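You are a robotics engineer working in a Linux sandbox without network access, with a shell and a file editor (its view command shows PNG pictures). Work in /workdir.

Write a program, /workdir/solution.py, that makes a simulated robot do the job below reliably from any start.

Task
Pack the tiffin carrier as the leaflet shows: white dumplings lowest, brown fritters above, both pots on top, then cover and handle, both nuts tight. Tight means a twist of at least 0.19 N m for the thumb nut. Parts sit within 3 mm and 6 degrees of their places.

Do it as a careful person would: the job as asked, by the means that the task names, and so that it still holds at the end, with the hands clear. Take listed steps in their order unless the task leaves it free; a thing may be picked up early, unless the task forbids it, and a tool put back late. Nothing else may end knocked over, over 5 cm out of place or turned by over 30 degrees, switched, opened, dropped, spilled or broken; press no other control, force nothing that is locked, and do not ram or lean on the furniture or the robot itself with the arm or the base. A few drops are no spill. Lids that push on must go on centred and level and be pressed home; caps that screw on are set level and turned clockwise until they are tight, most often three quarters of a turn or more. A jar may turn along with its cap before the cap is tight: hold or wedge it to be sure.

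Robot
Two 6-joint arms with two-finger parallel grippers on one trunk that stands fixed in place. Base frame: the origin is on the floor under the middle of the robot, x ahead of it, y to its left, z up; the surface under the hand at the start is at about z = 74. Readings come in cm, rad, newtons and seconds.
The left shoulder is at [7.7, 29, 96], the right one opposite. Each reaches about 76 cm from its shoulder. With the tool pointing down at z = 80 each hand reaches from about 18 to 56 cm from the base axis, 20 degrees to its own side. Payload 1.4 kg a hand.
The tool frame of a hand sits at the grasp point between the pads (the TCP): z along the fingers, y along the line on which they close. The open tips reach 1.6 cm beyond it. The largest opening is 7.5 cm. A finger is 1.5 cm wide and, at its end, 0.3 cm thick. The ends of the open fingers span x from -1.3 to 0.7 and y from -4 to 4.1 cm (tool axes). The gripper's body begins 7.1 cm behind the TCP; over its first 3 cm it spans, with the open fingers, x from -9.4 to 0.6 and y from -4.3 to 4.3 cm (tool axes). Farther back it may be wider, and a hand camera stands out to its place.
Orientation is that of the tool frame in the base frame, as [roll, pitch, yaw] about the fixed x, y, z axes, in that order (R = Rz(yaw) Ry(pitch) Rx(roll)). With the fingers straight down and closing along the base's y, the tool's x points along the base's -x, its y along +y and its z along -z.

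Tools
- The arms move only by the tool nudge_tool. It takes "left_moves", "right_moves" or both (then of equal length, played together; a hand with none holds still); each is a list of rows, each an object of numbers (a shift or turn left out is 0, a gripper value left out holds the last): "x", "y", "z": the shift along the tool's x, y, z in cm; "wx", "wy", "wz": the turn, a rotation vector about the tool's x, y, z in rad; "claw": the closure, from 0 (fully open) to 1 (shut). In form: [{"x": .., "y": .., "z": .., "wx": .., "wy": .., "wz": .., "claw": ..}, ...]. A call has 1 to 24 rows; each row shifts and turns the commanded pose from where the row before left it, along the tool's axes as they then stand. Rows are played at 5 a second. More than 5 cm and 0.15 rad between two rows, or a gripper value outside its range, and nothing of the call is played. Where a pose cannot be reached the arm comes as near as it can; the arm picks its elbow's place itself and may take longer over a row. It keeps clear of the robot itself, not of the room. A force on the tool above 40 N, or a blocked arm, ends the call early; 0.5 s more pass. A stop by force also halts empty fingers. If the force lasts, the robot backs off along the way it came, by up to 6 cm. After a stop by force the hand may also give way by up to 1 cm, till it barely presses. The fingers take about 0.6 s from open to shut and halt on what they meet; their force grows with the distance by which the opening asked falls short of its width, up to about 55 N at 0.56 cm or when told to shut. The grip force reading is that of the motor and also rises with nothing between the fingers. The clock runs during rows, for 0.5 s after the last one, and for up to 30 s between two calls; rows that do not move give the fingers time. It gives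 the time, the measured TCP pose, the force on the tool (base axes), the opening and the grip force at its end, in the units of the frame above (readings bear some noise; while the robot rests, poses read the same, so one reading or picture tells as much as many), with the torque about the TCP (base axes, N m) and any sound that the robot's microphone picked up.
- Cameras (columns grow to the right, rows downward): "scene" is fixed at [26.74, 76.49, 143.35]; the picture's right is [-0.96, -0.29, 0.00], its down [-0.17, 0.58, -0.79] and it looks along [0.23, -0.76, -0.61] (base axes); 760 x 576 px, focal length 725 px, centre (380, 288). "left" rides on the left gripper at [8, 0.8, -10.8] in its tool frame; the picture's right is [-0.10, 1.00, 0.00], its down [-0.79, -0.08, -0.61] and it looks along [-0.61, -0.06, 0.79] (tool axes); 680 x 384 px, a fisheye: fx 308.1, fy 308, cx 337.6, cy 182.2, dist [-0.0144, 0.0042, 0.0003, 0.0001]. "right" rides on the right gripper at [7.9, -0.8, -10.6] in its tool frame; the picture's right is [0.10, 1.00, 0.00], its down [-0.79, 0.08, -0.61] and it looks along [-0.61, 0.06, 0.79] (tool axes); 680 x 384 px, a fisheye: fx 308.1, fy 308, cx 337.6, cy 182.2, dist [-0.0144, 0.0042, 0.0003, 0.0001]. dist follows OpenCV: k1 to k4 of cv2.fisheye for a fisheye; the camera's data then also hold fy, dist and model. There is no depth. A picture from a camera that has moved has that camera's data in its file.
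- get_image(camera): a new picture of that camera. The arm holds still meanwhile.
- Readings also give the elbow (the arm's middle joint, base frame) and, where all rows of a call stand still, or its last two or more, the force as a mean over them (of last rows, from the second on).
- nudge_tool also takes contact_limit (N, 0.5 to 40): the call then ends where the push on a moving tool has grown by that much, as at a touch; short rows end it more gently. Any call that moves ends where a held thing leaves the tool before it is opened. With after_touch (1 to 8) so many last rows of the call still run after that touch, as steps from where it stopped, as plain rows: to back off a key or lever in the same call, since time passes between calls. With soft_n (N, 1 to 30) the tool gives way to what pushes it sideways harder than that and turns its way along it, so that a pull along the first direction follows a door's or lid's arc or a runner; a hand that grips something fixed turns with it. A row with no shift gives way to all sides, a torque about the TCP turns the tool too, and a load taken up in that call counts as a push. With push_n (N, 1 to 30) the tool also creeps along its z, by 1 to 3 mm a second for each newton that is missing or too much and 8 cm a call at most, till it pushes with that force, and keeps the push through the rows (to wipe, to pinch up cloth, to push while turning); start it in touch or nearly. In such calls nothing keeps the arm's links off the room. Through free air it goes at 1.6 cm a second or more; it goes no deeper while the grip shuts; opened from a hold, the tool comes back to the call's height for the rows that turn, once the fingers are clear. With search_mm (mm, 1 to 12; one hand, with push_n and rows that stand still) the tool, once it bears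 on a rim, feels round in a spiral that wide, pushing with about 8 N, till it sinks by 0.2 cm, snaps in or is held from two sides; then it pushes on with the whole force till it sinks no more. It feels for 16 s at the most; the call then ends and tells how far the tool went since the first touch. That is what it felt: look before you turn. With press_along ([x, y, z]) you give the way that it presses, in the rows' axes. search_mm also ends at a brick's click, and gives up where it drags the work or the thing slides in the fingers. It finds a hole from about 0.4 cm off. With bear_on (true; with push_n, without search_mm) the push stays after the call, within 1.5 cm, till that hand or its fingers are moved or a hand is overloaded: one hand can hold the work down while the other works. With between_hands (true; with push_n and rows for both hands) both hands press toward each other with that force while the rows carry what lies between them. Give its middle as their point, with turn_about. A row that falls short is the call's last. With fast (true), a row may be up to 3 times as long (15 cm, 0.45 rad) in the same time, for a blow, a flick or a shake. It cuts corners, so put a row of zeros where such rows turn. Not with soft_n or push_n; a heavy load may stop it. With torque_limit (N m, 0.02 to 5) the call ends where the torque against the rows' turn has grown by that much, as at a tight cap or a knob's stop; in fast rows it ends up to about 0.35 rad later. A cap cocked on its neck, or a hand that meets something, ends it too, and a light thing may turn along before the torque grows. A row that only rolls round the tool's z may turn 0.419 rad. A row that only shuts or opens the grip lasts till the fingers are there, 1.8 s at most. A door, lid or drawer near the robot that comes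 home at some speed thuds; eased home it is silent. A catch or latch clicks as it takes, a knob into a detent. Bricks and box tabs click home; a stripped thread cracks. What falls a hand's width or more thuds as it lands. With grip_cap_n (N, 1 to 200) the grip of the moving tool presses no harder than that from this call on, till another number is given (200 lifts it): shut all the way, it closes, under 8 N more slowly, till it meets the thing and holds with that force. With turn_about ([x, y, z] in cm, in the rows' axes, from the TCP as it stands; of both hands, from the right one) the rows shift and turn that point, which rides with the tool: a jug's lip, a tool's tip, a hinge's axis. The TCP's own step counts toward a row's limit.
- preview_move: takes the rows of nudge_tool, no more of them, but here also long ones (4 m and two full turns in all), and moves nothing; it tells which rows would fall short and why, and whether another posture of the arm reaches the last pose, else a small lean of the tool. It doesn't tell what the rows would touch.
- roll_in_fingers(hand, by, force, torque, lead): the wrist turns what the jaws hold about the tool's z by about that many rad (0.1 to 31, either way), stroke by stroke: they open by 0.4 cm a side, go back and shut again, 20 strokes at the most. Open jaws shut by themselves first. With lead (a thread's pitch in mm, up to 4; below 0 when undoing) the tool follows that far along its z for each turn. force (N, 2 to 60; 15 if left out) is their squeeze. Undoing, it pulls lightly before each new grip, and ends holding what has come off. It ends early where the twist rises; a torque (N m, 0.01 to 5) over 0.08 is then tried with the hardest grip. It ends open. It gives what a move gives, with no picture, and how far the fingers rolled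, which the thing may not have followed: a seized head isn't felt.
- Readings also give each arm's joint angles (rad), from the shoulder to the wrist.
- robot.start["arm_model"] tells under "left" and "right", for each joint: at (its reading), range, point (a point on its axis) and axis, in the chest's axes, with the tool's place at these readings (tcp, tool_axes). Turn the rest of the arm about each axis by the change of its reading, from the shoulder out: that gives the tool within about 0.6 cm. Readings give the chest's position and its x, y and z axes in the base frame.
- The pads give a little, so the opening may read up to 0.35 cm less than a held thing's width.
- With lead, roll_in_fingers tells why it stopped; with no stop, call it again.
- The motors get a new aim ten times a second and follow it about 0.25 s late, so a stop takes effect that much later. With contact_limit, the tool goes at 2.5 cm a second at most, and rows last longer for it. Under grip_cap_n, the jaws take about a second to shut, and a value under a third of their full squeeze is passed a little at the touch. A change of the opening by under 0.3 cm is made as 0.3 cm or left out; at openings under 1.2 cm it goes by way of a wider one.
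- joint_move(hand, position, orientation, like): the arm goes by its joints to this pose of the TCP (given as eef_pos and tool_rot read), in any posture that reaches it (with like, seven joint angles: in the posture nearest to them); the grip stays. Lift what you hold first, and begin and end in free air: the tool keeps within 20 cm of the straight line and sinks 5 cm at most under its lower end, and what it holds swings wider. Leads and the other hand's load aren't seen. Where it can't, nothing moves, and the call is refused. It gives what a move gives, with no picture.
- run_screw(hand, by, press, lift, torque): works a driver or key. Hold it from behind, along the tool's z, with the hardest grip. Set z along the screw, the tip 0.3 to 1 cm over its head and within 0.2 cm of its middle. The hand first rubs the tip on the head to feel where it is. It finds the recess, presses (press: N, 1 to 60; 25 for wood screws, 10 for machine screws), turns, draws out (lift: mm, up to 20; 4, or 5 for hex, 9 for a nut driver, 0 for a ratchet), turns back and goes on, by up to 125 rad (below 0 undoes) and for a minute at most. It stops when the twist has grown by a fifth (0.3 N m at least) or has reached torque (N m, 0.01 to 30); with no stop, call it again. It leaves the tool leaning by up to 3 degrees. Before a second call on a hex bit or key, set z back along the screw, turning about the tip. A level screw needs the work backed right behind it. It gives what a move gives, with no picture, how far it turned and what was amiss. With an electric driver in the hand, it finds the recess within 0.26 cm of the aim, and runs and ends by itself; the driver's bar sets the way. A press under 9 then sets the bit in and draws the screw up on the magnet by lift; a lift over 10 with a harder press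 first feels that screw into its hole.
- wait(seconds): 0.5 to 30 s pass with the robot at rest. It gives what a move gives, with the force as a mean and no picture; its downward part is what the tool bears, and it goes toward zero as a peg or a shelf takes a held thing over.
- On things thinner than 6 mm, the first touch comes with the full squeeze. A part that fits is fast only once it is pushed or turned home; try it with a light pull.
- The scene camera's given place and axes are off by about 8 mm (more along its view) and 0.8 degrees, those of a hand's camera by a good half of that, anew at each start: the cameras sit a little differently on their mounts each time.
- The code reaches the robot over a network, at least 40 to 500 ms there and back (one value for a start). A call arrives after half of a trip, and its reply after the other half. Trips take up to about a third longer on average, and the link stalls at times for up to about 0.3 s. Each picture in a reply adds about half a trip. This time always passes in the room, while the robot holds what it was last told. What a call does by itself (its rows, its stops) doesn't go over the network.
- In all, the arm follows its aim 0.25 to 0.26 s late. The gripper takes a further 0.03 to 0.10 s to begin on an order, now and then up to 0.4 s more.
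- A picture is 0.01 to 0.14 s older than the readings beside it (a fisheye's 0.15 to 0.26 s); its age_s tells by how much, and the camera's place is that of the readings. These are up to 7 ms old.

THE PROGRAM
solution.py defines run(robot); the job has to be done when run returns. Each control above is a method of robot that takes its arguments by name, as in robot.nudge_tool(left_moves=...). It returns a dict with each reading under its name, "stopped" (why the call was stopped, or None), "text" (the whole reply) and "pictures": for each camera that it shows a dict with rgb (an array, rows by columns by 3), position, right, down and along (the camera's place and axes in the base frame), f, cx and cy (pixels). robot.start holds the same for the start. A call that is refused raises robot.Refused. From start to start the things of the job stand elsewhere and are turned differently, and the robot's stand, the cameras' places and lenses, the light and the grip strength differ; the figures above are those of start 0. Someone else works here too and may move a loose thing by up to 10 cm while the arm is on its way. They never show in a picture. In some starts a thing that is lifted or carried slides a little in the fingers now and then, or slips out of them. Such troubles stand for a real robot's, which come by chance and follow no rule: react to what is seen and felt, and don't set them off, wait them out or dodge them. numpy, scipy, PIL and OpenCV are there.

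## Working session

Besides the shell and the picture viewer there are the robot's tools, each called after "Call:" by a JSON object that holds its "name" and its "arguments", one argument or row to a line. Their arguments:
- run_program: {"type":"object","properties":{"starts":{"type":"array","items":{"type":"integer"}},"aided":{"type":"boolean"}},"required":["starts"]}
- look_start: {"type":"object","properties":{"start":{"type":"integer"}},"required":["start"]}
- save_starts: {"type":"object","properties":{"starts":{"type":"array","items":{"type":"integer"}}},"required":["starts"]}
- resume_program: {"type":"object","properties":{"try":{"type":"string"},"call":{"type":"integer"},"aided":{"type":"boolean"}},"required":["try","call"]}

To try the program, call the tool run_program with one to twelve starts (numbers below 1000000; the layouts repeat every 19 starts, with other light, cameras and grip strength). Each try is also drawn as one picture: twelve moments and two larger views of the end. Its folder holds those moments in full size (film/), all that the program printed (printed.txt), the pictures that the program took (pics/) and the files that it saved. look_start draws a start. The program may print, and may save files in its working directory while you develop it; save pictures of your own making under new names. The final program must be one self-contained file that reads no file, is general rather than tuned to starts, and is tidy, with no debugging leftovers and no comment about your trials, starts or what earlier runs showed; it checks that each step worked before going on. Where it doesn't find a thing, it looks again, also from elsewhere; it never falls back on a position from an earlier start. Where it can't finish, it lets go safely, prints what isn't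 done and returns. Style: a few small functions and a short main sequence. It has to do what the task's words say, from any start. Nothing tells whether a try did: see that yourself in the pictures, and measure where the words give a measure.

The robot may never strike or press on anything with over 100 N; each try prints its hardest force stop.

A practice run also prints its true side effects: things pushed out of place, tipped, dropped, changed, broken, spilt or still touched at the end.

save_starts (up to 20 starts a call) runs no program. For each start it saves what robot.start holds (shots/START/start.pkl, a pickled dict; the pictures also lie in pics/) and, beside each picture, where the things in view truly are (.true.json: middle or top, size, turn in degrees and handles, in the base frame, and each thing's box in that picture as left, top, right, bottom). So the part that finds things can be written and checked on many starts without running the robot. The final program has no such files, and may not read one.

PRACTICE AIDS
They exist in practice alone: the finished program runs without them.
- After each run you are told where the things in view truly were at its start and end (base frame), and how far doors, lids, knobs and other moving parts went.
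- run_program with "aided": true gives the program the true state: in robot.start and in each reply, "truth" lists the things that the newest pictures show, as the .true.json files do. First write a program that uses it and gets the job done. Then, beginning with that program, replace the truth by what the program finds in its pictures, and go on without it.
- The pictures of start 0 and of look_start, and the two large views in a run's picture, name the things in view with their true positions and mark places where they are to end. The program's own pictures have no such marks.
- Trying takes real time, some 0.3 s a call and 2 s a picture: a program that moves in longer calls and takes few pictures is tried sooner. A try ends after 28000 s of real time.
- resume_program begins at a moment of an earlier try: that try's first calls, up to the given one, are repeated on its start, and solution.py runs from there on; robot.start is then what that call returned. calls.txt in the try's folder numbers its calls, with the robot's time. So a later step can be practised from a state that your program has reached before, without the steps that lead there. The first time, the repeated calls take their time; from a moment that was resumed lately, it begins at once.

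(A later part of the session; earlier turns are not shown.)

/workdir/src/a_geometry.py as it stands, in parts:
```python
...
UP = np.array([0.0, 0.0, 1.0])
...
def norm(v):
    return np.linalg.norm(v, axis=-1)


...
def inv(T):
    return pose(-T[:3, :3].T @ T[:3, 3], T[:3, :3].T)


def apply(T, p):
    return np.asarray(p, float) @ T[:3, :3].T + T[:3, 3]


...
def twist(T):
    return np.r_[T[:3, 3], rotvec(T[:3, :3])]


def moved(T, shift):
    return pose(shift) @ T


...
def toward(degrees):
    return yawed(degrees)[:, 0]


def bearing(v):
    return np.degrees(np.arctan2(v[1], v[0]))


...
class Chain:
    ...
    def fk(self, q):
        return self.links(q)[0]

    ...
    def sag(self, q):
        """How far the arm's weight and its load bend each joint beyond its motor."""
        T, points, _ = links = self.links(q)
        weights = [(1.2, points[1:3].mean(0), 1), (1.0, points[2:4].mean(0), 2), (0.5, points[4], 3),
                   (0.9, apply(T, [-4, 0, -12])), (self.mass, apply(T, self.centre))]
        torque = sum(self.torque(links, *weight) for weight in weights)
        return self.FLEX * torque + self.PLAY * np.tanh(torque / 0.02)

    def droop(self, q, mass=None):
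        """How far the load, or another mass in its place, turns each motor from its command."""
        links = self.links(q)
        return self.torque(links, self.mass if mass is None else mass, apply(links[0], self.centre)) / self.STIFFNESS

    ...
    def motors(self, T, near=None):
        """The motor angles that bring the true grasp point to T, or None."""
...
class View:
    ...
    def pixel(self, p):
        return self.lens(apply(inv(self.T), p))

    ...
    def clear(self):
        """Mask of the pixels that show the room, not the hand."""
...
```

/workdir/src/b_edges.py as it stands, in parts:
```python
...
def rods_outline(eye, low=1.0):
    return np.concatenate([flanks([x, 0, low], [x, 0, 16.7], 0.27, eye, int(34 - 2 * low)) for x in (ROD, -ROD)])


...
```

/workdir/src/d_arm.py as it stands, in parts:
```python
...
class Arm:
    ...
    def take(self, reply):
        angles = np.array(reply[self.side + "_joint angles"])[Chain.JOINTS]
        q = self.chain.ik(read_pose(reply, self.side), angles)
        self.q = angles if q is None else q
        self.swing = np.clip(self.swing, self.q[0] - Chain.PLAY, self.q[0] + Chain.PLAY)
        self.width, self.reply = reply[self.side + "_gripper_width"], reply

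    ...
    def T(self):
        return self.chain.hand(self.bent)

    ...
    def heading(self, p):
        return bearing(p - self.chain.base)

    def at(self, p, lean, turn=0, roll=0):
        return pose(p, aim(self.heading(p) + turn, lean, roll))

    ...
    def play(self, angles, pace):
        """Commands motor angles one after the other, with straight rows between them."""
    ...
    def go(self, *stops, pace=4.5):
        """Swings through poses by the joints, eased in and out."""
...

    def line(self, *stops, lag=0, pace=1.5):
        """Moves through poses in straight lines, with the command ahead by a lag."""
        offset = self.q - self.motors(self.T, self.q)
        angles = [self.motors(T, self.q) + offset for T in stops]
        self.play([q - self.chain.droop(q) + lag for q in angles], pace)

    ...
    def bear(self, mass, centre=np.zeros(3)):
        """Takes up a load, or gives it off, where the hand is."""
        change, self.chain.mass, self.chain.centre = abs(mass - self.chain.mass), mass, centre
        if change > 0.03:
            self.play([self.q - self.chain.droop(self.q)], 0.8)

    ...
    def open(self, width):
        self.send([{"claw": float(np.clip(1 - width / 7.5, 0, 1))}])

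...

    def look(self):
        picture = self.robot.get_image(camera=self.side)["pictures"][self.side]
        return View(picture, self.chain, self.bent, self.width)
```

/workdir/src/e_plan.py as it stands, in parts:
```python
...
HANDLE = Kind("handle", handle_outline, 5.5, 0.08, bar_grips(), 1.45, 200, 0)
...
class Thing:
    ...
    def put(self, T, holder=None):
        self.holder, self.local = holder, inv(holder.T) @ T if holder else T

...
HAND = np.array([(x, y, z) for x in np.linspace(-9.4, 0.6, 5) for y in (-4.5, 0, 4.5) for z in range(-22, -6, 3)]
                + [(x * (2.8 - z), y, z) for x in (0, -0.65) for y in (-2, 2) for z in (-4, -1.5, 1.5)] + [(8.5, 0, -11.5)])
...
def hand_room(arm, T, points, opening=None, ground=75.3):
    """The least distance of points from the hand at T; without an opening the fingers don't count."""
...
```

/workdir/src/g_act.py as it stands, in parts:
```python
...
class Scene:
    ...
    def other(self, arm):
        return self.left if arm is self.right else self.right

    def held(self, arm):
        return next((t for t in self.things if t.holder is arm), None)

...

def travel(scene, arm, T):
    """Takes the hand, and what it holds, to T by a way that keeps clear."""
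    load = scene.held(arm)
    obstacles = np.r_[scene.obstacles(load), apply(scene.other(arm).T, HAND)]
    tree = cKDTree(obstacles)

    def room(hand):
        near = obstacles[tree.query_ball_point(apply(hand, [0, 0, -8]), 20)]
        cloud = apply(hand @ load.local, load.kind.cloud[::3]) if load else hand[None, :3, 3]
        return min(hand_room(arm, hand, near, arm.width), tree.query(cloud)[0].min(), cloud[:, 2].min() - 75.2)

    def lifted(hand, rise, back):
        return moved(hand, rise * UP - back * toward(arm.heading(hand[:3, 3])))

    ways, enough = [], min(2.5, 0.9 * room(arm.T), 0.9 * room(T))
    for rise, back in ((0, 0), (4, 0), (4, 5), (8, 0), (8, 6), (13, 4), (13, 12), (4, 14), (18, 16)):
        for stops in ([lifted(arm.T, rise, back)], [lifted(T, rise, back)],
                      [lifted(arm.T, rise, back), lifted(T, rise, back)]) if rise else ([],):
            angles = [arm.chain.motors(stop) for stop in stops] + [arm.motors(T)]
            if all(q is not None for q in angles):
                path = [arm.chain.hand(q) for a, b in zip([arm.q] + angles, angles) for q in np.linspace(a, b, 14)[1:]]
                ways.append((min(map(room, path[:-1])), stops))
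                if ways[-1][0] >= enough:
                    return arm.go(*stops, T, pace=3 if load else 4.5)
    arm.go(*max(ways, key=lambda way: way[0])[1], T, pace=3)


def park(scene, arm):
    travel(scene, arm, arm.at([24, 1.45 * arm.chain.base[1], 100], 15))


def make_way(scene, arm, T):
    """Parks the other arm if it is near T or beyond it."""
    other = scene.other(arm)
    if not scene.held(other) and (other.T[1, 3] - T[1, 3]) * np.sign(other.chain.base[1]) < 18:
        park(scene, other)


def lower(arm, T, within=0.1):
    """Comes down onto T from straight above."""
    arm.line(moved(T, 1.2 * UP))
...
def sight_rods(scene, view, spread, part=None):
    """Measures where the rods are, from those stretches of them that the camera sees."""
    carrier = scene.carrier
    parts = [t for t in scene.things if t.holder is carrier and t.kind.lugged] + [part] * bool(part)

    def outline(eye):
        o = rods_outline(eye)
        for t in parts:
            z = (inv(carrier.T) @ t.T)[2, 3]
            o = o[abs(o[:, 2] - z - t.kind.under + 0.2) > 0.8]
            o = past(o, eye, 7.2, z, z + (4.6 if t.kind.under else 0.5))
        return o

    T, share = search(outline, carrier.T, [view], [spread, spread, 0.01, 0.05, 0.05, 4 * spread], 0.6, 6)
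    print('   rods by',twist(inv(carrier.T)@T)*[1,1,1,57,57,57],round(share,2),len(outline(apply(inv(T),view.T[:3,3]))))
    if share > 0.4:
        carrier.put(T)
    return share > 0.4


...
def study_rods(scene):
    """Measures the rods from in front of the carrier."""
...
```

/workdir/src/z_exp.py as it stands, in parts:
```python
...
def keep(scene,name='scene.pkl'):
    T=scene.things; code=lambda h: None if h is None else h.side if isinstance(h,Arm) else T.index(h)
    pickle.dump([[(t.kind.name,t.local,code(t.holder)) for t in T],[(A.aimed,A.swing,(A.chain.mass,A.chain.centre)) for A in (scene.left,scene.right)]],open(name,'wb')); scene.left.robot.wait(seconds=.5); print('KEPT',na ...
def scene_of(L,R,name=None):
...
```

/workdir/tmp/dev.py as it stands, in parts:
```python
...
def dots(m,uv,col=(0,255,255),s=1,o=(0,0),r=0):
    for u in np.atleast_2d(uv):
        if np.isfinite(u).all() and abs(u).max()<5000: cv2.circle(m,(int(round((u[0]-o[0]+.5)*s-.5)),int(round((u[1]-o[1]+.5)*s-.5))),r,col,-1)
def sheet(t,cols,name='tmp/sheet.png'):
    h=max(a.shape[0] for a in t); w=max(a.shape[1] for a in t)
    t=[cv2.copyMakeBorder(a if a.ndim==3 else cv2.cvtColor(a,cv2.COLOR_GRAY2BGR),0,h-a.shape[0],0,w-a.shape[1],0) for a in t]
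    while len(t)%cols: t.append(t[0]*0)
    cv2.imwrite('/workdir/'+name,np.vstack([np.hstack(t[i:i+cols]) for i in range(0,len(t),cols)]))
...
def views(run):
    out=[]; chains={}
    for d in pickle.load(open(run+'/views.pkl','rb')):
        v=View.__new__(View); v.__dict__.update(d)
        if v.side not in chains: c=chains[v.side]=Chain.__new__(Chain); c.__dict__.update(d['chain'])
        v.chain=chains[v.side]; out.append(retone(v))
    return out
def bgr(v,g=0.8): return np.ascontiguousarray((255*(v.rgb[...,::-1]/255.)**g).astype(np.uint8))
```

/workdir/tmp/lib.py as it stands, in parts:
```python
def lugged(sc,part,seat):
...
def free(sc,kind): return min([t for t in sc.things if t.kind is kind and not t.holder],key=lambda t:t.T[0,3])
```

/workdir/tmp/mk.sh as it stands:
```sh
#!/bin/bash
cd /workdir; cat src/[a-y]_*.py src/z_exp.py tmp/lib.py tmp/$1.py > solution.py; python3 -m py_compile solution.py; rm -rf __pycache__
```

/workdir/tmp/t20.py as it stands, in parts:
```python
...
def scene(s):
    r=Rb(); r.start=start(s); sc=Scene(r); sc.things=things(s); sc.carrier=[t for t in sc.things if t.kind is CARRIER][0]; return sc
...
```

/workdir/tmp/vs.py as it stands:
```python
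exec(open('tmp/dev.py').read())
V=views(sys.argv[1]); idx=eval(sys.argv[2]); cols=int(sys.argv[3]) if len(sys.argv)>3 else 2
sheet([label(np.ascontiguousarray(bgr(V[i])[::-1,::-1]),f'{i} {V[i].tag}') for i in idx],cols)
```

```bash
cd /workdir; python3 - <<'EOF'
s=open('src/g_act.py').read()
a=s.index('def travel('); b=s.index('def park(')
s=s[:a]+'''def travel(scene, arm, T):
    """Takes the hand, and what it holds, to T by a way that keeps clear."""
    load = scene.held(arm)
    obstacles = np.r_[scene.obstacles(load), apply(scene.other(arm).T, HAND)]
    tree = cKDTree(obstacles)
    corners = np.array([[0, 0, 0], [0, 0, -18], [9, 0, -10], [0, 10, 3], [0, -10, 3], [-10, 0, 3]])

    def room(hand):
        near = obstacles[tree.query_ball_point(apply(hand, [0, 0, -8]), 20)]
        cloud = apply(hand @ load.local, load.kind.cloud[::2]) if load else hand[None, :3, 3]
        return min(hand_room(arm, hand, near, arm.width), tree.query(cloud, distance_upper_bound=6)[0].min(),
                   cloud[:, 2].min() - 74)

    def apart(A, B):
        return norm(apply(A, corners) - apply(B, corners)).max()

    def spare(angles, worst):
        """The least room beyond what is needed; near the ends less is needed."""
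        least = 9
        for a, b in zip([arm.q] + angles, angles):
            for q in np.linspace(a, b, 3 + int(apart(arm.chain.hand(a), arm.chain.hand(b)) / 1.2))[1:]:
                hand = arm.chain.hand(q + arm.chain.sag(q))
                least = min(least, room(hand) - min([4] + [r - 0.4 + 0.25 * apart(hand, end) for end, r in ends]))
                if least < worst:
                    return least
        return least

    def lifted(hand, rise, back):
        return moved(hand, rise * UP - back * toward(arm.heading(hand[:3, 3])))

    ends, goal, way = [(end, room(end)) for end in (arm.T, T)], arm.motors(T), (-99, [])
    for rise, back in ((0, 0), (4, 0), (4, 5), (8, 0), (8, 6), (13, 4), (13, 12), (4, 14), (18, 8), (18, 16), (24, 14)):
        first, last = lifted(arm.T, rise, back), lifted(T, rise, back)
        for stops in ([first], [last], [first, last], [first, lifted(T, rise / 3, back / 3)],
                      [lifted(arm.T, rise / 3, back / 3), last]) if rise else ([],):
            angles = [arm.chain.motors(stop) for stop in stops] + [goal]
            if way[0] < 0 and all(q is not None for q in angles):
                way = max(way, (spare(angles, way[0]), stops), key=lambda w: w[0])
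    if way[0] < 0: print('   travel spare',round(way[0],1),len(way[1]))
    arm.go(*way[1], T, pace=3 if load or way[0] < 0 else 4.5)


'''+s[b:]
open('src/g_act.py','w').write(s)
EOF
tmp/mk.sh x8
```

```text
(no output)
```

Call:
{"name": "resume_program", "arguments": {
  "try": "019_start0",
  "call": 160,
  "aided": true
}}

```text
start 0: the program ran to its end; ended at 254 s after 11 calls; force stops 0; side effects: none; picture: runs/025_start0/film.png
truly, at the start (base frame, cm): tiffin carrier middle [65.3, -10.2, 82.5], turned -83.0 degrees; four-well tier middle [70.2, 28.3, 77.4], turned -128.0 degrees; rice dumpling middle [50.7, 2.0, 76.4], turned 171.0 degrees; rice dumpling middle [48.7, -6.4, 76.4], turned -90.0 degrees; rice dumpling middle [51.7, -13.1, 76.4], turned 3.0 degrees; rice dumpling middle [48.7, -19.2, 76.4], turned -90.0 degrees; four-well tier middle [46.2, 24.5, 77.5], turned -86.0 degrees; unniyappam fritter middle [39.7, 1.5, 76.4], turned 55.0 degrees; unniyappam fritter middle [42.3, -6.4, 76.4], turned -90.0 degrees; unniyappam fritter middle [42.3, -12.8, 76.4], turned -90.0 degrees; unniyappam fritter middle [39.7, -18.2, 76.4], turned 85.0 degrees; two-well tier middle [67.1, -50.5, 77.5], turned -131.0 degrees; chutney pot middle [68.8, 9.4, 77.0], turned -74.0 degrees; chutney pot middle [58.3, 5.4, 76.5], turned -28.0 degrees; carrier cover middle [42.8, -45.3, 76.4], turned 105.0 degrees; carrying handle middle [60.1, -30.3, 78.0], turned 0.0 degrees
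truly, at the end (base frame, cm): tiffin carrier middle [65.2, -9.9, 82.5], turned -86.0 degrees; four-well tier middle [65.1, -9.9, 81.7], turned 94.0 degrees; rice dumpling middle [50.7, 2.0, 76.4], turned 171.0 degrees; rice dumpling middle [48.7, -6.4, 76.4], turned -90.0 degrees; rice dumpling middle [51.7, -13.1, 76.4], turned 3.0 degrees; rice dumpling middle [48.7, -19.2, 76.4], turned -90.0 degrees; four-well tier middle [65.1, -9.9, 77.1], turned -85.0 degrees; unniyappam fritter middle [39.7, 1.5, 76.4], turned 55.0 degrees; unniyappam fritter middle [42.3, -6.4, 76.4], turned -90.0 degrees; unniyappam fritter middle [42.3, -12.8, 76.4], turned -90.0 degrees; unniyappam fritter middle [39.7, -18.2, 76.4], turned 85.0 degrees; two-well tier middle [65.2, -9.9, 86.3], turned -85.0 degrees; chutney pot middle [68.8, 9.4, 77.0], turned -74.0 degrees; chutney pot middle [58.3, 5.4, 76.5], turned -28.0 degrees; carrier cover middle [65.2, -10.0, 89.8], turned 94.0 degrees; carrying handle middle [60.2, -30.5, 78.0], turned -1.0 degrees
```

```bash
cd /workdir; cut -c1-330 runs/025_start0/out.txt | tail -38
```

```text
snap 0 call 2 study_rods right [ 59.71 -10.67  93.37] w 2.94 [('tiffin ca', [65.2, -9.9, 82.5], -86.0, 0), ('four-well', [65.1, -9.9, 81.7], 94.0, 0), ('two-well ', [65.2, -9.9, 86.3], -85.0, 0), ('carrier c', [65.2, -10.0, 89.8], 94.0, 0)]
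   rods by [ 0.09 -0.74 -0.   -0.01  0.    0.06] 0.67 76
direct 2.0076030563755656 (np.int64(63), np.int64(8))
snap 1 call 5 pick right [ 58.31 -29.27  85.37] w 3.84 [('carrying ', [60.1, -30.3, 78.0], 0.0, 0)]
   refit handle [ 60.28 -30.21  75.11] by [ 0.18  0.09 -0.09 -0.52 -0.44 -0.81] 0.71
   STOP 11 stopped in row 3 (right hand): the held thing left the tool; the commanded pose is now the measured one
    11 stopped in row 3 (right hand): the held thing left the tool; the commanded pose is now the measured one
Traceback (most recent call last):
  File "solution.py", line 1121, in run
    try: main(*setup(robot,START))
         ~~~~^^^^^^^^^^^^^^^^^^^^^
  File "solution.py", line 1152, in main
    lugged(sc,free(sc,HANDLE),15.1); study_rods(sc); keep(sc,'s5.pkl')
    ~~~~~~^^^^^^^^^^^^^^^^^^^^^^^^^
  File "solution.py", line 1131, in lugged
    print('direct',both_.min(),best(both_));  pick(sc,R,part,kind.grips[best(both_)])
                                              ~~~~^^^^^^^^^^^^^^^^^^^^^^^^^^^^^^^^^^^
  File "solution.py", line 937, in pick
    arm.line(moved(arm.T, 4 * UP))
    ~~~~~~~~^^^^^^^^^^^^^^^^^^^^^^
  File "solution.py", line 606, in line
    self.play([q - self.chain.droop(q) + lag for q in angles], pace)
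    ~~~~~~~~~^^^^^^^^^^^^^^^^^^^^^^^^^^^^^^^^^^^^^^^^^^^^^^^^^^^^^^^
  File "solution.py", line 589, in play
    self.send(rows[k:k + 24])
    ~~~~~~~~~^^^^^^^^^^^^^^^^
  File "solution.py", line 576, in send
    raise Trouble(reply["stopped"] or f"the {self.side} arm fell short")
<run_path>.Trouble: stopped in row 3 (right hand): the held thing left the tool; the commanded pose is now the measured one
```

```bash
cd /workdir; sed -i 's/\[spread, spread, 0.01, 0.05, 0.05, 4 \* spread\], 0.6, 6)/[spread, spread, 0.01, 0.05, 0.05, 4 * spread], 0.85, 10)/' src/g_act.py
cat > tmp/x8.py <<'EOF'

SHOW=['carrying','nut']; NEAR=25
def main(robot,L,R):
    sc=scene_of(L,R,'019_start0/s4.pkl'); part=free(sc,HANDLE); T0=part.T
    for i in range(3):
        try: lugged(sc,part,15.1); break
        except Trouble as e:
            print('TROUBLE',e)
            if R.width>0.5: raise
            part.put(T0); R.bear(0); R.open(4); R.line(moved(R.T,4*UP))
    study_rods(sc); keep(sc,'s5.pkl')
    for p,lean,turn in (([47,5,86],20,0),([44,8,83],30,20),([46,8,82],35,-25)):
        travel(sc,R,R.at(p,lean,turn)); R.look()
EOF
tmp/mk.sh x8
```

```text
(no output)
```

Call:
{"name": "resume_program", "arguments": {
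  "try": "019_start0",
  "call": 160,
  "aided": true
}}

```text
start 0: the program ran to its end; ended at 368 s after 73 calls; force stops 0; side effects: carrier handle is still touched; picture: runs/026_start0/film.png
truly, at the start (base frame, cm): tiffin carrier middle [65.3, -10.2, 82.5], turned -83.0 degrees; four-well tier middle [70.2, 28.3, 77.4], turned -128.0 degrees; rice dumpling middle [50.7, 2.0, 76.4], turned 171.0 degrees; rice dumpling middle [48.7, -6.4, 76.4], turned -90.0 degrees; rice dumpling middle [51.7, -13.1, 76.4], turned 3.0 degrees; rice dumpling middle [48.7, -19.2, 76.4], turned -90.0 degrees; four-well tier middle [46.2, 24.5, 77.5], turned -86.0 degrees; unniyappam fritter middle [39.7, 1.5, 76.4], turned 55.0 degrees; unniyappam fritter middle [42.3, -6.4, 76.4], turned -90.0 degrees; unniyappam fritter middle [42.3, -12.8, 76.4], turned -90.0 degrees; unniyappam fritter middle [39.7, -18.2, 76.4], turned 85.0 degrees; two-well tier middle [67.1, -50.5, 77.5], turned -131.0 degrees; chutney pot middle [68.8, 9.4, 77.0], turned -74.0 degrees; chutney pot middle [58.3, 5.4, 76.5], turned -28.0 degrees; carrier cover middle [42.8, -45.3, 76.4], turned 105.0 degrees; carrying handle middle [60.1, -30.3, 78.0], turned 0.0 degrees
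truly, at the end (base frame, cm): tiffin carrier middle [65.2, -9.9, 82.5], turned -86.0 degrees; four-well tier middle [65.1, -9.9, 81.7], turned 94.0 degrees; rice dumpling middle [50.7, 2.0, 76.4], turned 171.0 degrees; rice dumpling middle [48.7, -6.4, 76.4], turned -90.0 degrees; rice dumpling middle [51.7, -13.1, 76.4], turned 3.0 degrees; rice dumpling middle [48.7, -19.2, 76.4], turned -90.0 degrees; four-well tier middle [65.1, -9.9, 77.1], turned -86.0 degrees; unniyappam fritter middle [39.7, 1.5, 76.4], turned 55.0 degrees; unniyappam fritter middle [42.3, -6.4, 76.4], turned -90.0 degrees; unniyappam fritter middle [42.3, -12.8, 76.4], turned -90.0 degrees; unniyappam fritter middle [39.7, -18.2, 76.4], turned 85.0 degrees; two-well tier middle [65.2, -9.9, 86.3], turned -85.0 degrees; chutney pot middle [68.8, 9.4, 77.0], turned -74.0 degrees; chutney pot middle [58.3, 5.4, 76.5], turned -28.0 degrees; carrier cover middle [65.2, -10.0, 89.8], turned 94.0 degrees; carrying handle middle [64.6, -10.5, 95.8], turned 96.0 degrees
```

```bash
cd /workdir; cut -c1-250 runs/026_start0/out.txt | tail -48
```

```text
   holes [[-8.42, -0.08, -1.02], [8.38, -0.08, -0.77]] lag [-0.1  0.2 -0.4  1.5 -0.4  0.8]
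snap 5 call 35 thread right [ 64.77 -11.09  97.08] w 1.5 [('carrying ', [64.7, -10.1, 95.1], 99.0, 3)]
   refit handle [64.8  -9.92 92.14] by [ 0.2  -0.06  0.03  0.2  -2.7   1.62] 0.74
   rods by [-0.   -0.01 -0.    0.   -0.    0.01] 0.15 44
   holes [[-8.47, -0.04, 0.08], [8.33, -0.02, 0.07]] lag [-0.  -0.7  0.7 -0.6  0.   0.3]
   holes [[-8.51, 0.12, -0.03], [8.29, 0.1, -0.13]] lag [-0.1 -0.   0.1  0.7  0.1  0.2]
   holes [[-8.51, 0.12, -0.03], [8.29, 0.1, -0.13]] lag [-0.1 -0.   0.1  0.7  0.1  0.2]
   holes [[-8.43, 0.27, -0.12], [8.37, 0.21, -0.22]] lag [ 0.   0.5 -0.4  2.3  0.1  0.2]
   holes [[-8.43, 0.27, -0.12], [8.37, 0.21, -0.22]] lag [ 0.   0.5 -0.4  2.3  0.1  0.2]
   holes [[-8.28, -0.01, -0.13], [8.52, -0.09, -0.13]] lag [-0.   0.8 -0.4  1.5 -0.2  0.4]
   holes [[-8.28, -0.01, -0.13], [8.52, -0.09, -0.13]] lag [-0.   0.8 -0.4  1.5 -0.2  0.4]
   holes [[-8.09, 0.0, -0.23], [8.71, -0.24, -0.16]] lag [ 0.   0.7 -0.2  1.1 -0.6  0.1]
snap 6 call 49 thread right [ 64.51 -11.03  97.16] w 1.5 [('carrying ', [64.4, -10.3, 95.1], 97.0, 3)]
   refit handle [ 64.5  -10.03  92.1 ] by [ 0.07  0.1  -0.08  0.42 -0.31 -0.26] 0.72
   rods by [ 0.   -0.01  0.    0.    0.    0.02] 0.1 44
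   holes [[-8.38, -0.05, 0.05], [8.42, -0.05, 0.08]] lag [-0.1 -0.9  0.7 -1.1 -0.2 -0. ]
   holes [[-8.41, -0.05, -0.3], [8.38, -0.03, -0.3]] lag [ 0.  -0.4  0.3 -0.5 -0.2  0.1]
   holes [[-8.41, -0.05, -0.3], [8.38, -0.03, -0.3]] lag [ 0.  -0.4  0.3 -0.5 -0.2  0.1]
   holes [[-8.31, -0.01, -0.34], [8.49, 0.08, -0.31]] lag [ 0.   0.4 -0.   0.6 -0.1  0.6]
   holes [[-8.31, -0.01, -0.34], [8.49, 0.08, -0.31]] lag [ 0.   0.4 -0.   0.6 -0.1  0.6]
   holes [[-8.26, 0.04, -0.33], [8.54, 0.01, -0.31]] lag [-0.2  0.4  0.1  0.6 -0.3  0.3]
   holes [[-8.26, 0.04, -0.33], [8.54, 0.01, -0.31]] lag [-0.2  0.4  0.1  0.6 -0.3  0.3]
   holes [[-8.21, -0.01, -0.48], [8.59, -0.06, -0.42]] lag [-0.1  0.1  0.6 -0.1 -0.4  0.3]
snap 7 call 62 thread right [ 64.5  -11.07  96.94] w 1.5 [('carrying ', [64.4, -10.3, 94.9], 97.0, 4)]
   refit handle [ 64.42 -10.11  91.83] by [-0.03  0.08 -0.04  1.12  0.71 -0.38] 0.74
   rods by [ 0.02  0.15 -0.   -0.    0.   -0.36] 0.05 44
   holes [[-8.39, 0.09, 0.19], [8.41, -0.01, 0.21]] lag [-0.2  0.4 -0.5  0.5 -0.2  0.1]
   holes [[-8.37, 0.13, -0.17], [8.43, 0.09, -0.17]] lag [-0.   0.3  0.4  0.3 -0.2  0.1]
   holes [[-8.37, 0.13, -0.17], [8.43, 0.09, -0.17]] lag [-0.   0.3  0.4  0.3 -0.2  0.1]
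   holes [[-8.35, 0.05, -0.38], [8.45, 0.13, -0.32]] lag [-0.2  0.5  0.8  0.6 -0.   0.7]
   holes [[-8.35, 0.05, -0.38], [8.45, 0.13, -0.32]] lag [-0.2  0.5  0.8  0.6 -0.   0.7]
   holes [[-8.26, 0.04, -0.49], [8.54, 0.06, -0.47]] lag [-0.1  0.8  0.2  1.1 -0.   0.5]
   holes [[-8.26, 0.04, -0.49], [8.54, 0.06, -0.47]] lag [-0.1  0.8  0.2  1.1 -0.   0.5]
   holes [[-8.13, 0.15, -0.67], [8.67, 0.04, -0.6]] lag [-0.2  1.  -0.1  1.5 -0.4  0.3]
TROUBLE the handle does not go onto the rods
Traceback (most recent call last):
  File "solution.py", line 1121, in run
    try: main(*setup(robot,START))
         ~~~~^^^^^^^^^^^^^^^^^^^^^
  File "solution.py", line 1153, in main
    try: lugged(sc,part,15.1); break
         ~~~~~~^^^^^^^^^^^^^^
  File "solution.py", line 1135, in lugged
    thread(sc,part,seat)
    ~~~~~~^^^^^^^^^^^^^^
  File "solution.py", line 1020, in thread
    raise Trouble(f"the {part.kind.name} does not go onto the rods")
<run_path>.Trouble: the handle does not go onto the rods
```

```bash
cd /workdir; cut -c1-250 runs/026_start0/out.txt | head -24; python3 tmp/vs.py runs/026_start0 "range(3,7)" 2
```

```text
snap 0 call 2 study_rods right [ 59.71 -10.67  93.37] w 2.94 [('carrying ', [60.1, -30.3, 78.0], 0.0, 0)]
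   rods by [ 0.08 -0.72 -0.   -0.    0.    0.05] 0.65 76
direct 2.00595064244221 (np.int64(63), np.int64(8))
snap 1 call 5 pick right [ 58.31 -29.25  85.44] w 3.84 [('carrying ', [60.1, -30.3, 78.0], 0.0, 0)]
   refit handle [ 60.24 -30.24  75.17] by [ 0.14  0.06 -0.03 -0.8  -0.27 -0.9 ] 0.72
   width 1.5
snap 2 call 15 check_hold right [ 59.24 -30.3   83.36] w 1.5 [('carrying ', [60.0, -30.4, 81.3], 0.0, 1)]
   hold handle [ 60.19 -30.31  78.47] 0.9 by [ 0.29  0.08 -0.22  1.94 -0.22  0.27] 0.7
   width 1.5
snap 3 call 18 check_hold right [ 54.76 -12.22  98.69] w 1.5 [('carrying ', [54.8, -11.5, 96.7], 96.0, 0)]
   hold handle [ 54.85 -11.18  93.72] 1.1 by [ 0.09 -0.09 -0.08 -0.7  -0.47 -0.22] 0.77
snap 4 call 21 thread right [ 64.71 -11.18  97.22] w 1.5 [('carrying ', [64.7, -10.3, 95.2], 96.0, 1)]
   refit handle [ 64.71 -10.21  92.25] by [-0.02  0.01  0.02 -0.04  0.07  0.01] 0.78
   rods by [ 0.  0.  0. -0.  0. -0.] 0.1 44
   holes [[-8.43, -0.09, 0.5], [8.37, -0.08, 0.49]] lag [ 0.3 -0.2 -0.1  0.1  0.3  0.4]
   holes [[-8.47, 0.06, -0.09], [8.33, 0.06, -0.06]] lag [0.1 0.2 0.2 0.4 0.2 0.4]
   holes [[-8.47, 0.06, -0.09], [8.33, 0.06, -0.06]] lag [0.1 0.2 0.2 0.4 0.2 0.4]
   holes [[-8.51, 0.21, -0.12], [8.29, 0.07, -0.17]] lag [ 0.1  0.4  0.4  1.4  0.1 -0.1]
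   holes [[-8.51, 0.21, -0.12], [8.29, 0.07, -0.17]] lag [ 0.1  0.4  0.4  1.4  0.1 -0.1]
   holes [[-8.4, 0.35, -0.12], [8.4, 0.19, -0.09]] lag [ 0.1  0.6  0.   2.  -0.2  0.1]
   holes [[-8.4, 0.35, -0.12], [8.4, 0.19, -0.09]] lag [ 0.1  0.6  0.   2.  -0.2  0.1]
   holes [[-8.42, -0.08, -1.02], [8.38, -0.08, -0.77]] lag [-0.1  0.2 -0.4  1.5 -0.4  0.8]
snap 5 call 35 thread right [ 64.77 -11.09  97.08] w 1.5 [('carrying ', [64.7, -10.1, 95.1], 99.0, 3)]
   refit handle [64.8  -9.92 92.14] by [ 0.2  -0.06  0.03  0.2  -2.7   1.62] 0.74
```

View /workdir/tmp/sheet.png

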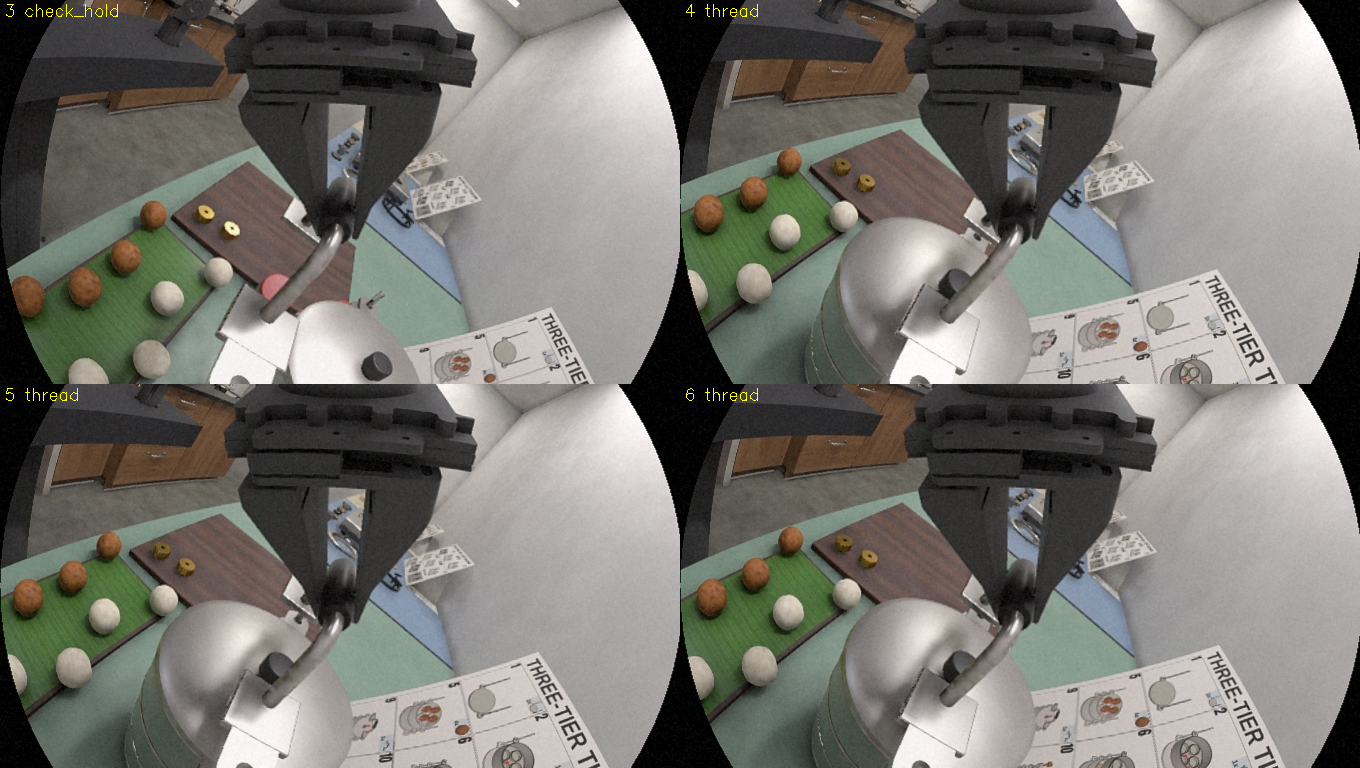

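```bash
cd /workdir; cat > tmp/t24.py <<'EOF'
exec(open('tmp/dev.py').read())
t=[]
D,E=pickle.load(open('runs/019_start0/s4.pkl','rb'))
C=[T for n,T,h in D if n=='carrier'][0]; print(C[:3,3],bearing(C[:3,0]))
for run in ('runs/024_start0','runs/026_start0'):
    v=views(run)[0]; m=cv2.resize(bgr(v),None,fx=2,fy=2,interpolation=cv2.INTER_CUBIC)
    dots(m,v.pixel(apply(C,rods_outline(apply(inv(C),v.T[:3,3]))[:,:3])),s=2,r=1)
    t.append(np.ascontiguousarray(m[::-1,::-1][100:768,200:1160]))
sheet(t,2)
EOF
python3 tmp/t24.py
```

```text
[65.35 -9.94 73.95] -84.22181653949625
```

View /workdir/tmp/sheet.png

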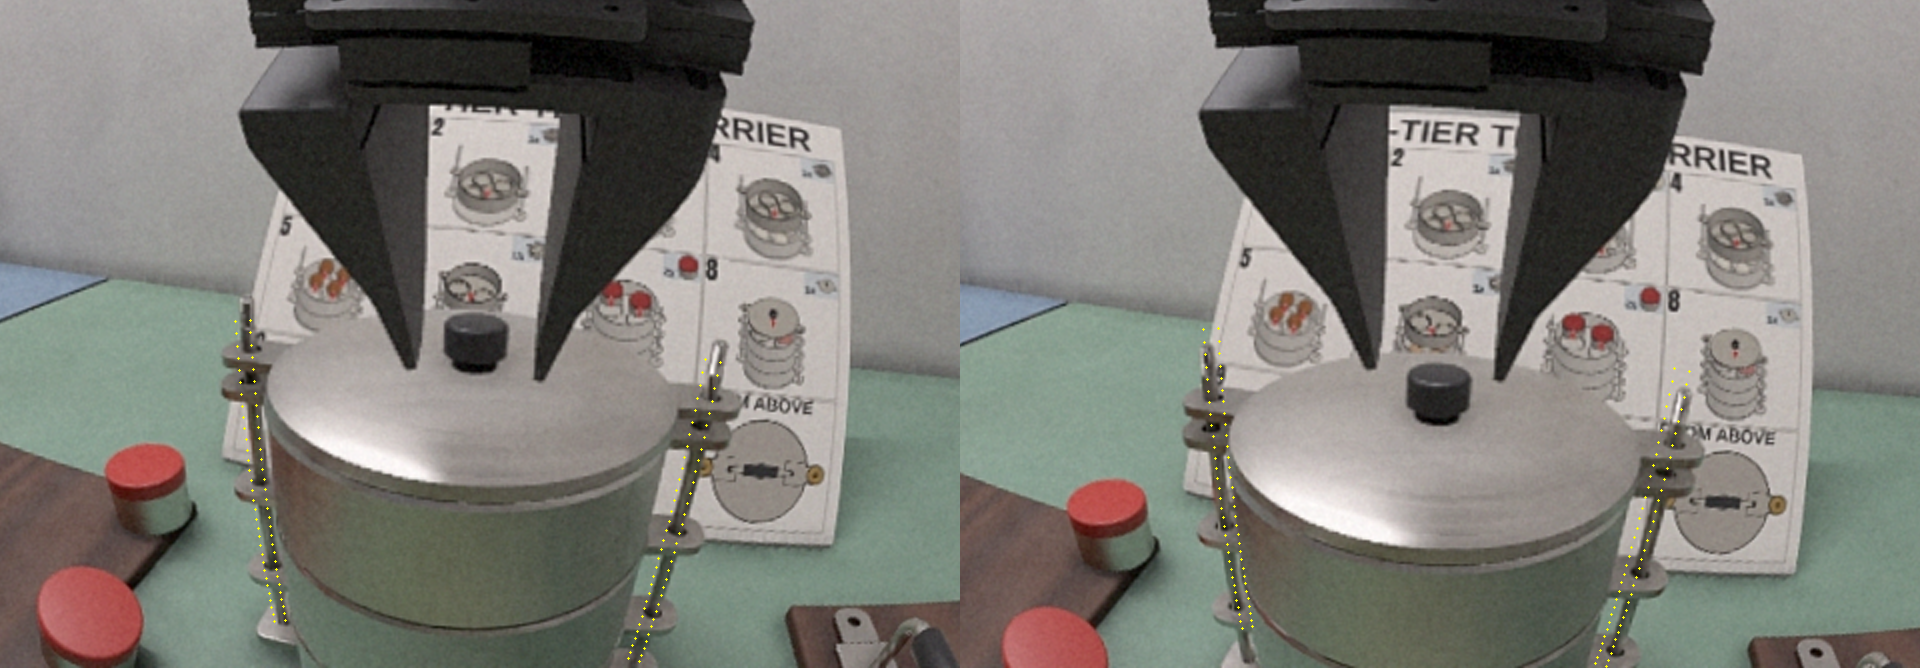

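```bash
cd /workdir; head -2 runs/024_start0/trace.txt; head -2 runs/026_start0/trace.txt; ls runs/026_start0/pics | head -30 | tr '\n' ' '; for r in 024 026; do f=$(ls runs/${r}_start0/pics/*right.json | sed -n 1,40p | tail -40); for g in $f; do echo $g; cat $g; echo; done | grep -A0 -B1 position | tail -24 | head -4; done; sed -n 160,164p runs/026_start0/calls.txt | cut -c1-900;  sed -n 160,164p runs/024_start0/calls.txt | cut -c1-900
```

```text
1 play/go r 2 [ 59.57 -10.52  94.04] lag [ 0.22 -0.41 -0.35] [-0.3  0.3  0.2] F [14.6, 6.2, 2.4] M [-0.01, 0.13, 0.0] w 2.94 0.1
3 open/pick r 1 [ 59.51 -10.36  93.95] lag [ 0.16 -0.25 -0.44] [-0.3  0.3  0. ] F [3.6, 1.9, 1.4] M [-0.02, 0.03, 0.06] w 3.84 0.1
1 play/go r 5 [ 59.65 -10.15  94.3 ] lag [ 0.3  -0.04 -0.09] [-0.2  0.4  0.4] F [5.6, 1.7, 2.9] M [-0.03, 0.12, 0.07] w 2.94 0.1
3 open/pick r 1 [ 59.49 -10.33  93.87] lag [ 0.14 -0.22 -0.52] [-0.4  0.5  0.1] F [-0.6, 0.2, 0.0] M [-0.02, 0.0, 0.03] w 3.84 0.1
194_right.json 194_right.png 197_right.json 197_right.png 208_right.json 208_right.png 211_right.json 211_right.png 215_right.json 215_right.png 230_right.json 230_right.png 246_right.json 246_right.png 260_right.json 260_right.png runs/024_start0/pics/194_right.json
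{"position": [46.93, -12.81, 97.33], "right": [-0.2055, 0.9769, -0.0584], "down": [0.2161, 0.1034, 0.9709], "along": [0.9545, 0.1869, -0.2324], "f": 308.1, "cx": 337.6, "cy": 182.2, "fy": 308.0, "dist": [-0.0144, 0.0042, 0.0003, 0.0001], "model": "fisheye", "age_s": 0.207}
runs/024_start0/pics/197_right.json
{"position": [46.11, -27.11, 90.81], "right": [-0.0753, 0.7957, -0.601], "down": [0.3307, 0.5885, 0.7378], "along": [0.9407, -0.1431, -0.3074], "f": 308.1, "cx": 337.6, "cy": 182.2, "fy": 308.0, "dist": [-0.0144, 0.0042, 0.0003, 0.0001], "model": "fisheye", "age_s": 0.216}
runs/026_start0/pics/194_right.json
{"position": [47.2, -12.62, 97.8], "right": [-0.205, 0.9772, -0.056], "down": [0.2108, 0.0999, 0.9724], "along": [0.9558, 0.1876, -0.2264], "f": 308.1, "cx": 337.6, "cy": 182.2, "fy": 308.0, "dist": [-0.0144, 0.0042, 0.0003, 0.0001], "model": "fisheye", "age_s": 0.217}
runs/026_start0/pics/197_right.json
{"position": [45.95, -27.1, 90.51], "right": [-0.0754, 0.7927, -0.605], "down": [0.3408, 0.5907, 0.7314], "along": [0.9372, -0.1511, -0.3146], "f": 308.1, "cx": 337.6, "cy": 182.2, "fy": 308.0, "dist": [-0.0144, 0.0042, 0.0003, 0.0001], "model": "fisheye", "age_s": 0.219}
160 240.4 s wait
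161 242.2 s nudge_tool
162 242.3 s get_image
163 244.0 s nudge_tool
164 247.6 s nudge_tool
160 240.4 s wait
161 241.4 s nudge_tool
162 241.6 s get_image
163 242.8 s nudge_tool
164 245.5 s nudge_tool
```

```bash
cd /workdir; python3 - <<'EOF'
s=open('src/d_arm.py').read()
a=s.index('    def go('); b=s.index('    def line(')
s=s[:a]+'''    def go(self, T, pace=4.5):
        """Swings to a pose by the joints, eased in and out."""
        q = self.motors(T)
        fine = np.linspace(self.aimed, q - self.chain.droop(q), 13)
        poses = [self.chain.fk(q) for q in fine]
        steps = np.array([twist(inv(A) @ B) for A, B in zip(poses, poses[1:])])
        way = np.r_[0, np.cumsum(np.maximum(norm(steps[:, :3]) / pace, norm(steps[:, 3:]) / 0.135) + 1e-6)]
        shares = np.linspace(0, 1, int(1.35 * way[-1]) + 4)[1:]
        shares = way[-1] * (0.4 * shares + 0.3 * (1 - np.cos(np.pi * shares)))
        self.play(list(np.array([np.interp(shares, way, q) for q in fine.T]).T), 4.8)

'''+s[b:]
s=s.replace('''    def look(self):
''','''    def rest(self):
        for _ in range(4):
            before = self.q
            self.take(self.robot.wait(seconds=0.5))
            if abs(self.q - before).max() < 0.002:
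                break

    def look(self):
        self.rest()
''')
open('src/d_arm.py','w').write(s)
s=open('src/g_act.py').read()
s=s.replace('''    arm.go(*way[1], T, pace=3 if load or way[0] < 0 else 4.5)
''','''    for stop in way[1] + [T]:
        arm.go(stop, 3 if load or way[0] < 0 else 4.5)
''')
open('src/g_act.py','w').write(s)
EOF
tmp/mk.sh x8
```

```text
(no output)
```

Call:
{"name": "resume_program", "arguments": {
  "try": "019_start0",
  "call": 160,
  "aided": true
}}

```text
start 0: the program ran to its end; ended at 337 s after 68 calls; force stops 0; side effects: none; picture: runs/027_start0/film.png
truly, at the start (base frame, cm): tiffin carrier middle [65.3, -10.2, 82.5], turned -83.0 degrees; four-well tier middle [70.2, 28.3, 77.4], turned -128.0 degrees; rice dumpling middle [50.7, 2.0, 76.4], turned 171.0 degrees; rice dumpling middle [48.7, -6.4, 76.4], turned -90.0 degrees; rice dumpling middle [51.7, -13.1, 76.4], turned 3.0 degrees; rice dumpling middle [48.7, -19.2, 76.4], turned -90.0 degrees; four-well tier middle [46.2, 24.5, 77.5], turned -86.0 degrees; unniyappam fritter middle [39.7, 1.5, 76.4], turned 55.0 degrees; unniyappam fritter middle [42.3, -6.4, 76.4], turned -90.0 degrees; unniyappam fritter middle [42.3, -12.8, 76.4], turned -90.0 degrees; unniyappam fritter middle [39.7, -18.2, 76.4], turned 85.0 degrees; two-well tier middle [67.1, -50.5, 77.5], turned -131.0 degrees; chutney pot middle [68.8, 9.4, 77.0], turned -74.0 degrees; chutney pot middle [58.3, 5.4, 76.5], turned -28.0 degrees; carrier cover middle [42.8, -45.3, 76.4], turned 105.0 degrees; carrying handle middle [60.1, -30.3, 78.0], turned 0.0 degrees
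truly, at the end (base frame, cm): tiffin carrier middle [65.2, -9.9, 82.5], turned -86.0 degrees; four-well tier middle [65.1, -9.9, 81.7], turned 94.0 degrees; rice dumpling middle [50.7, 2.0, 76.4], turned 171.0 degrees; rice dumpling middle [48.7, -6.4, 76.4], turned -90.0 degrees; rice dumpling middle [51.7, -13.1, 76.4], turned 3.0 degrees; four-well tier middle [65.1, -9.9, 77.1], turned -85.0 degrees; unniyappam fritter middle [39.7, 1.5, 76.4], turned 55.0 degrees; unniyappam fritter middle [42.3, -6.4, 76.4], turned -90.0 degrees; unniyappam fritter middle [42.3, -12.8, 76.4], turned -90.0 degrees; unniyappam fritter middle [39.7, -18.2, 76.4], turned 85.0 degrees; two-well tier middle [65.2, -9.9, 86.3], turned -85.0 degrees; chutney pot middle [68.8, 9.4, 77.0], turned -74.0 degrees; chutney pot middle [58.3, 5.4, 76.5], turned -28.0 degrees; carrier cover middle [65.2, -10.0, 89.8], turned 94.0 degrees; carrying handle middle [65.2, -10.0, 92.2], turned 95.0 degrees; thumb nut middle [47.9, 10.3, 76.0], turned 4.0 degrees
```

```bash
cd /workdir; cut -c1-250 runs/027_start0/out.txt | head -48
```

```text
snap 0 call 5 study_rods right [ 59.2  -10.89  92.88] w 2.94 [('carrying ', [60.1, -30.3, 78.0], 0.0, 0)]
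   rods by [-0.09 -0.05  0.    0.    0.01 -0.13] 0.86 76
direct 2.029331401053777 (np.int64(63), np.int64(8))
snap 1 call 11 pick right [ 58.62 -29.09  85.64] w 3.84 [('carrying ', [60.1, -30.3, 78.0], 0.0, 0)]
   refit handle [ 60.25 -30.24  75.12] by [ 0.15  0.06 -0.08 -0.51 -0.44 -0.85] 0.71
   width 1.5
snap 2 call 23 check_hold right [ 59.44 -30.26  83.16] w 1.5 [('carrying ', [60.1, -30.3, 81.5], 0.0, 0)]
   hold handle [ 60.38 -30.19  78.62] 1.3 by [ 0.3   0.13  0.14 -0.38 -0.47 -0.14] 0.67
   width 1.5
snap 3 call 28 check_hold right [ 55.73 -11.86  98.34] w 1.5 [('carrying ', [55.5, -11.2, 96.7], 96.0, 1)]
   hold handle [ 55.57 -10.9   93.72] 1.4 by [ 0.07 -0.08 -0.06 -1.07 -0.38 -0.31] 0.76
snap 4 call 34 thread right [ 65.42 -10.85  96.11] w 1.5 [('carrying ', [65.0, -10.1, 94.4], 96.0, 3)]
   refit handle [65.03 -9.94 91.5 ] by [-0.01  0.04  0.    0.72  0.18  0.22] 0.8
   rods by [0. 0. 0. 0. 0. 0.] 0.0 44
   holes [[-8.39, 0.1, -0.04], [8.41, 0.11, -0.03]] lag [-0.  -0.3 -0.4  1.  -0.3 -0. ]
   holes [[-8.42, 0.13, -0.14], [8.38, 0.14, -0.14]] lag [-0.  -0.6  1.   0.5 -0.2  0. ]
   holes [[-8.42, 0.13, -0.14], [8.38, 0.14, -0.14]] lag [-0.  -0.6  1.   0.5 -0.2  0. ]
   holes [[-8.45, 0.12, -0.17], [8.35, 0.12, -0.14]] lag [-0.2  0.6 -0.4  2.3 -0.4  0.2]
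   holes [[-8.45, 0.12, -0.17], [8.35, 0.12, -0.14]] lag [-0.2  0.6 -0.4  2.3 -0.4  0.2]
   holes [[-8.38, -0.08, -1.12], [8.42, -0.18, -1.05]] lag [-0.2  0.1 -0.9  2.4 -0.6 -0.2]
   holes [[-8.38, -0.08, -1.12], [8.42, -0.18, -1.05]] lag [-0.2  0.1 -0.9  2.4 -0.6 -0.2]
   holes [[-8.67, 0.02, -1.73], [8.13, 0.05, -1.74]] lag [-0.2 -0.   1.8 -0.2  0.1 -0. ]
   holes [[-8.67, 0.02, -1.73], [8.13, 0.05, -1.74]] lag [-0.2 -0.   1.8 -0.2  0.1 -0. ]
   holes [[-8.67, 0.02, -1.73], [8.13, 0.05, -1.74]] lag [-0.2 -0.   1.8 -0.2  0.1 -0. ]
   holes [[-8.67, 0.02, -1.73], [8.13, 0.05, -1.74]] lag [-0.2 -0.   1.8 -0.2  0.1 -0. ]
snap 5 call 54 study_rods right [ 59.56 -10.39  93.48] w 2.3 [('carrying ', [65.2, -10.0, 92.2], 95.0, 0)]
   rods by [-0.    0.01  0.   -0.    0.   -0.23] 0.97 68
KEPT s5.pkl at call 55
snap 6 call 61 main right [47.22  4.87 85.96] w 2.3 [('carrying ', [65.2, -10.0, 92.2], 95.0, 0)]
snap 7 call 65 main right [44.12  7.63 82.26] w 2.3 []
snap 8 call 68 main right [46.18  7.79 82.  ] w 2.3 []
```

```bash
cd /workdir; cat > tmp/t25.py <<'EOF'
exec(open('tmp/dev.py').read())
V=views('runs/027_start0'); t=[]
for v in V[6:9]:
    c=v.pixel(np.array([45.7,10.5,76.])).round().astype(int)
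    m=bgr(v,.7)[max(c[1]-70,0):c[1]+70,max(c[0]-100,0):c[0]+100]
    t.append(cv2.resize(m[::-1,::-1],None,fx=4,fy=4,interpolation=cv2.INTER_CUBIC))
v=V[5]; D,E=pickle.load(open('runs/027_start0/s5.pkl','rb')); C=[T for n,T,h in D if n=='carrier'][0]
r=[]
for x in(8.4,-8.4):
    c=v.pixel(apply(C,[x,0,15.5])).round().astype(int); m=bgr(v,.7)[c[1]-50:c[1]+50,c[0]-35:c[0]+35]; r.append(cv2.resize(m[::-1,::-1],None,fx=5.6,fy=5.6,interpolation=cv2.INTER_CUBIC))
t.append(np.hstack(r)); sheet(t,2)
print([ (t['name'],t['centre'],t['size'],{k:t[k] for k in t if k not in('name','centre','size','box')}) for t in V[6].truth+V[7].truth+V[8].truth if 'nut' in t['name']])
EOF
python3 tmp/t25.py
```

```text
[]
```

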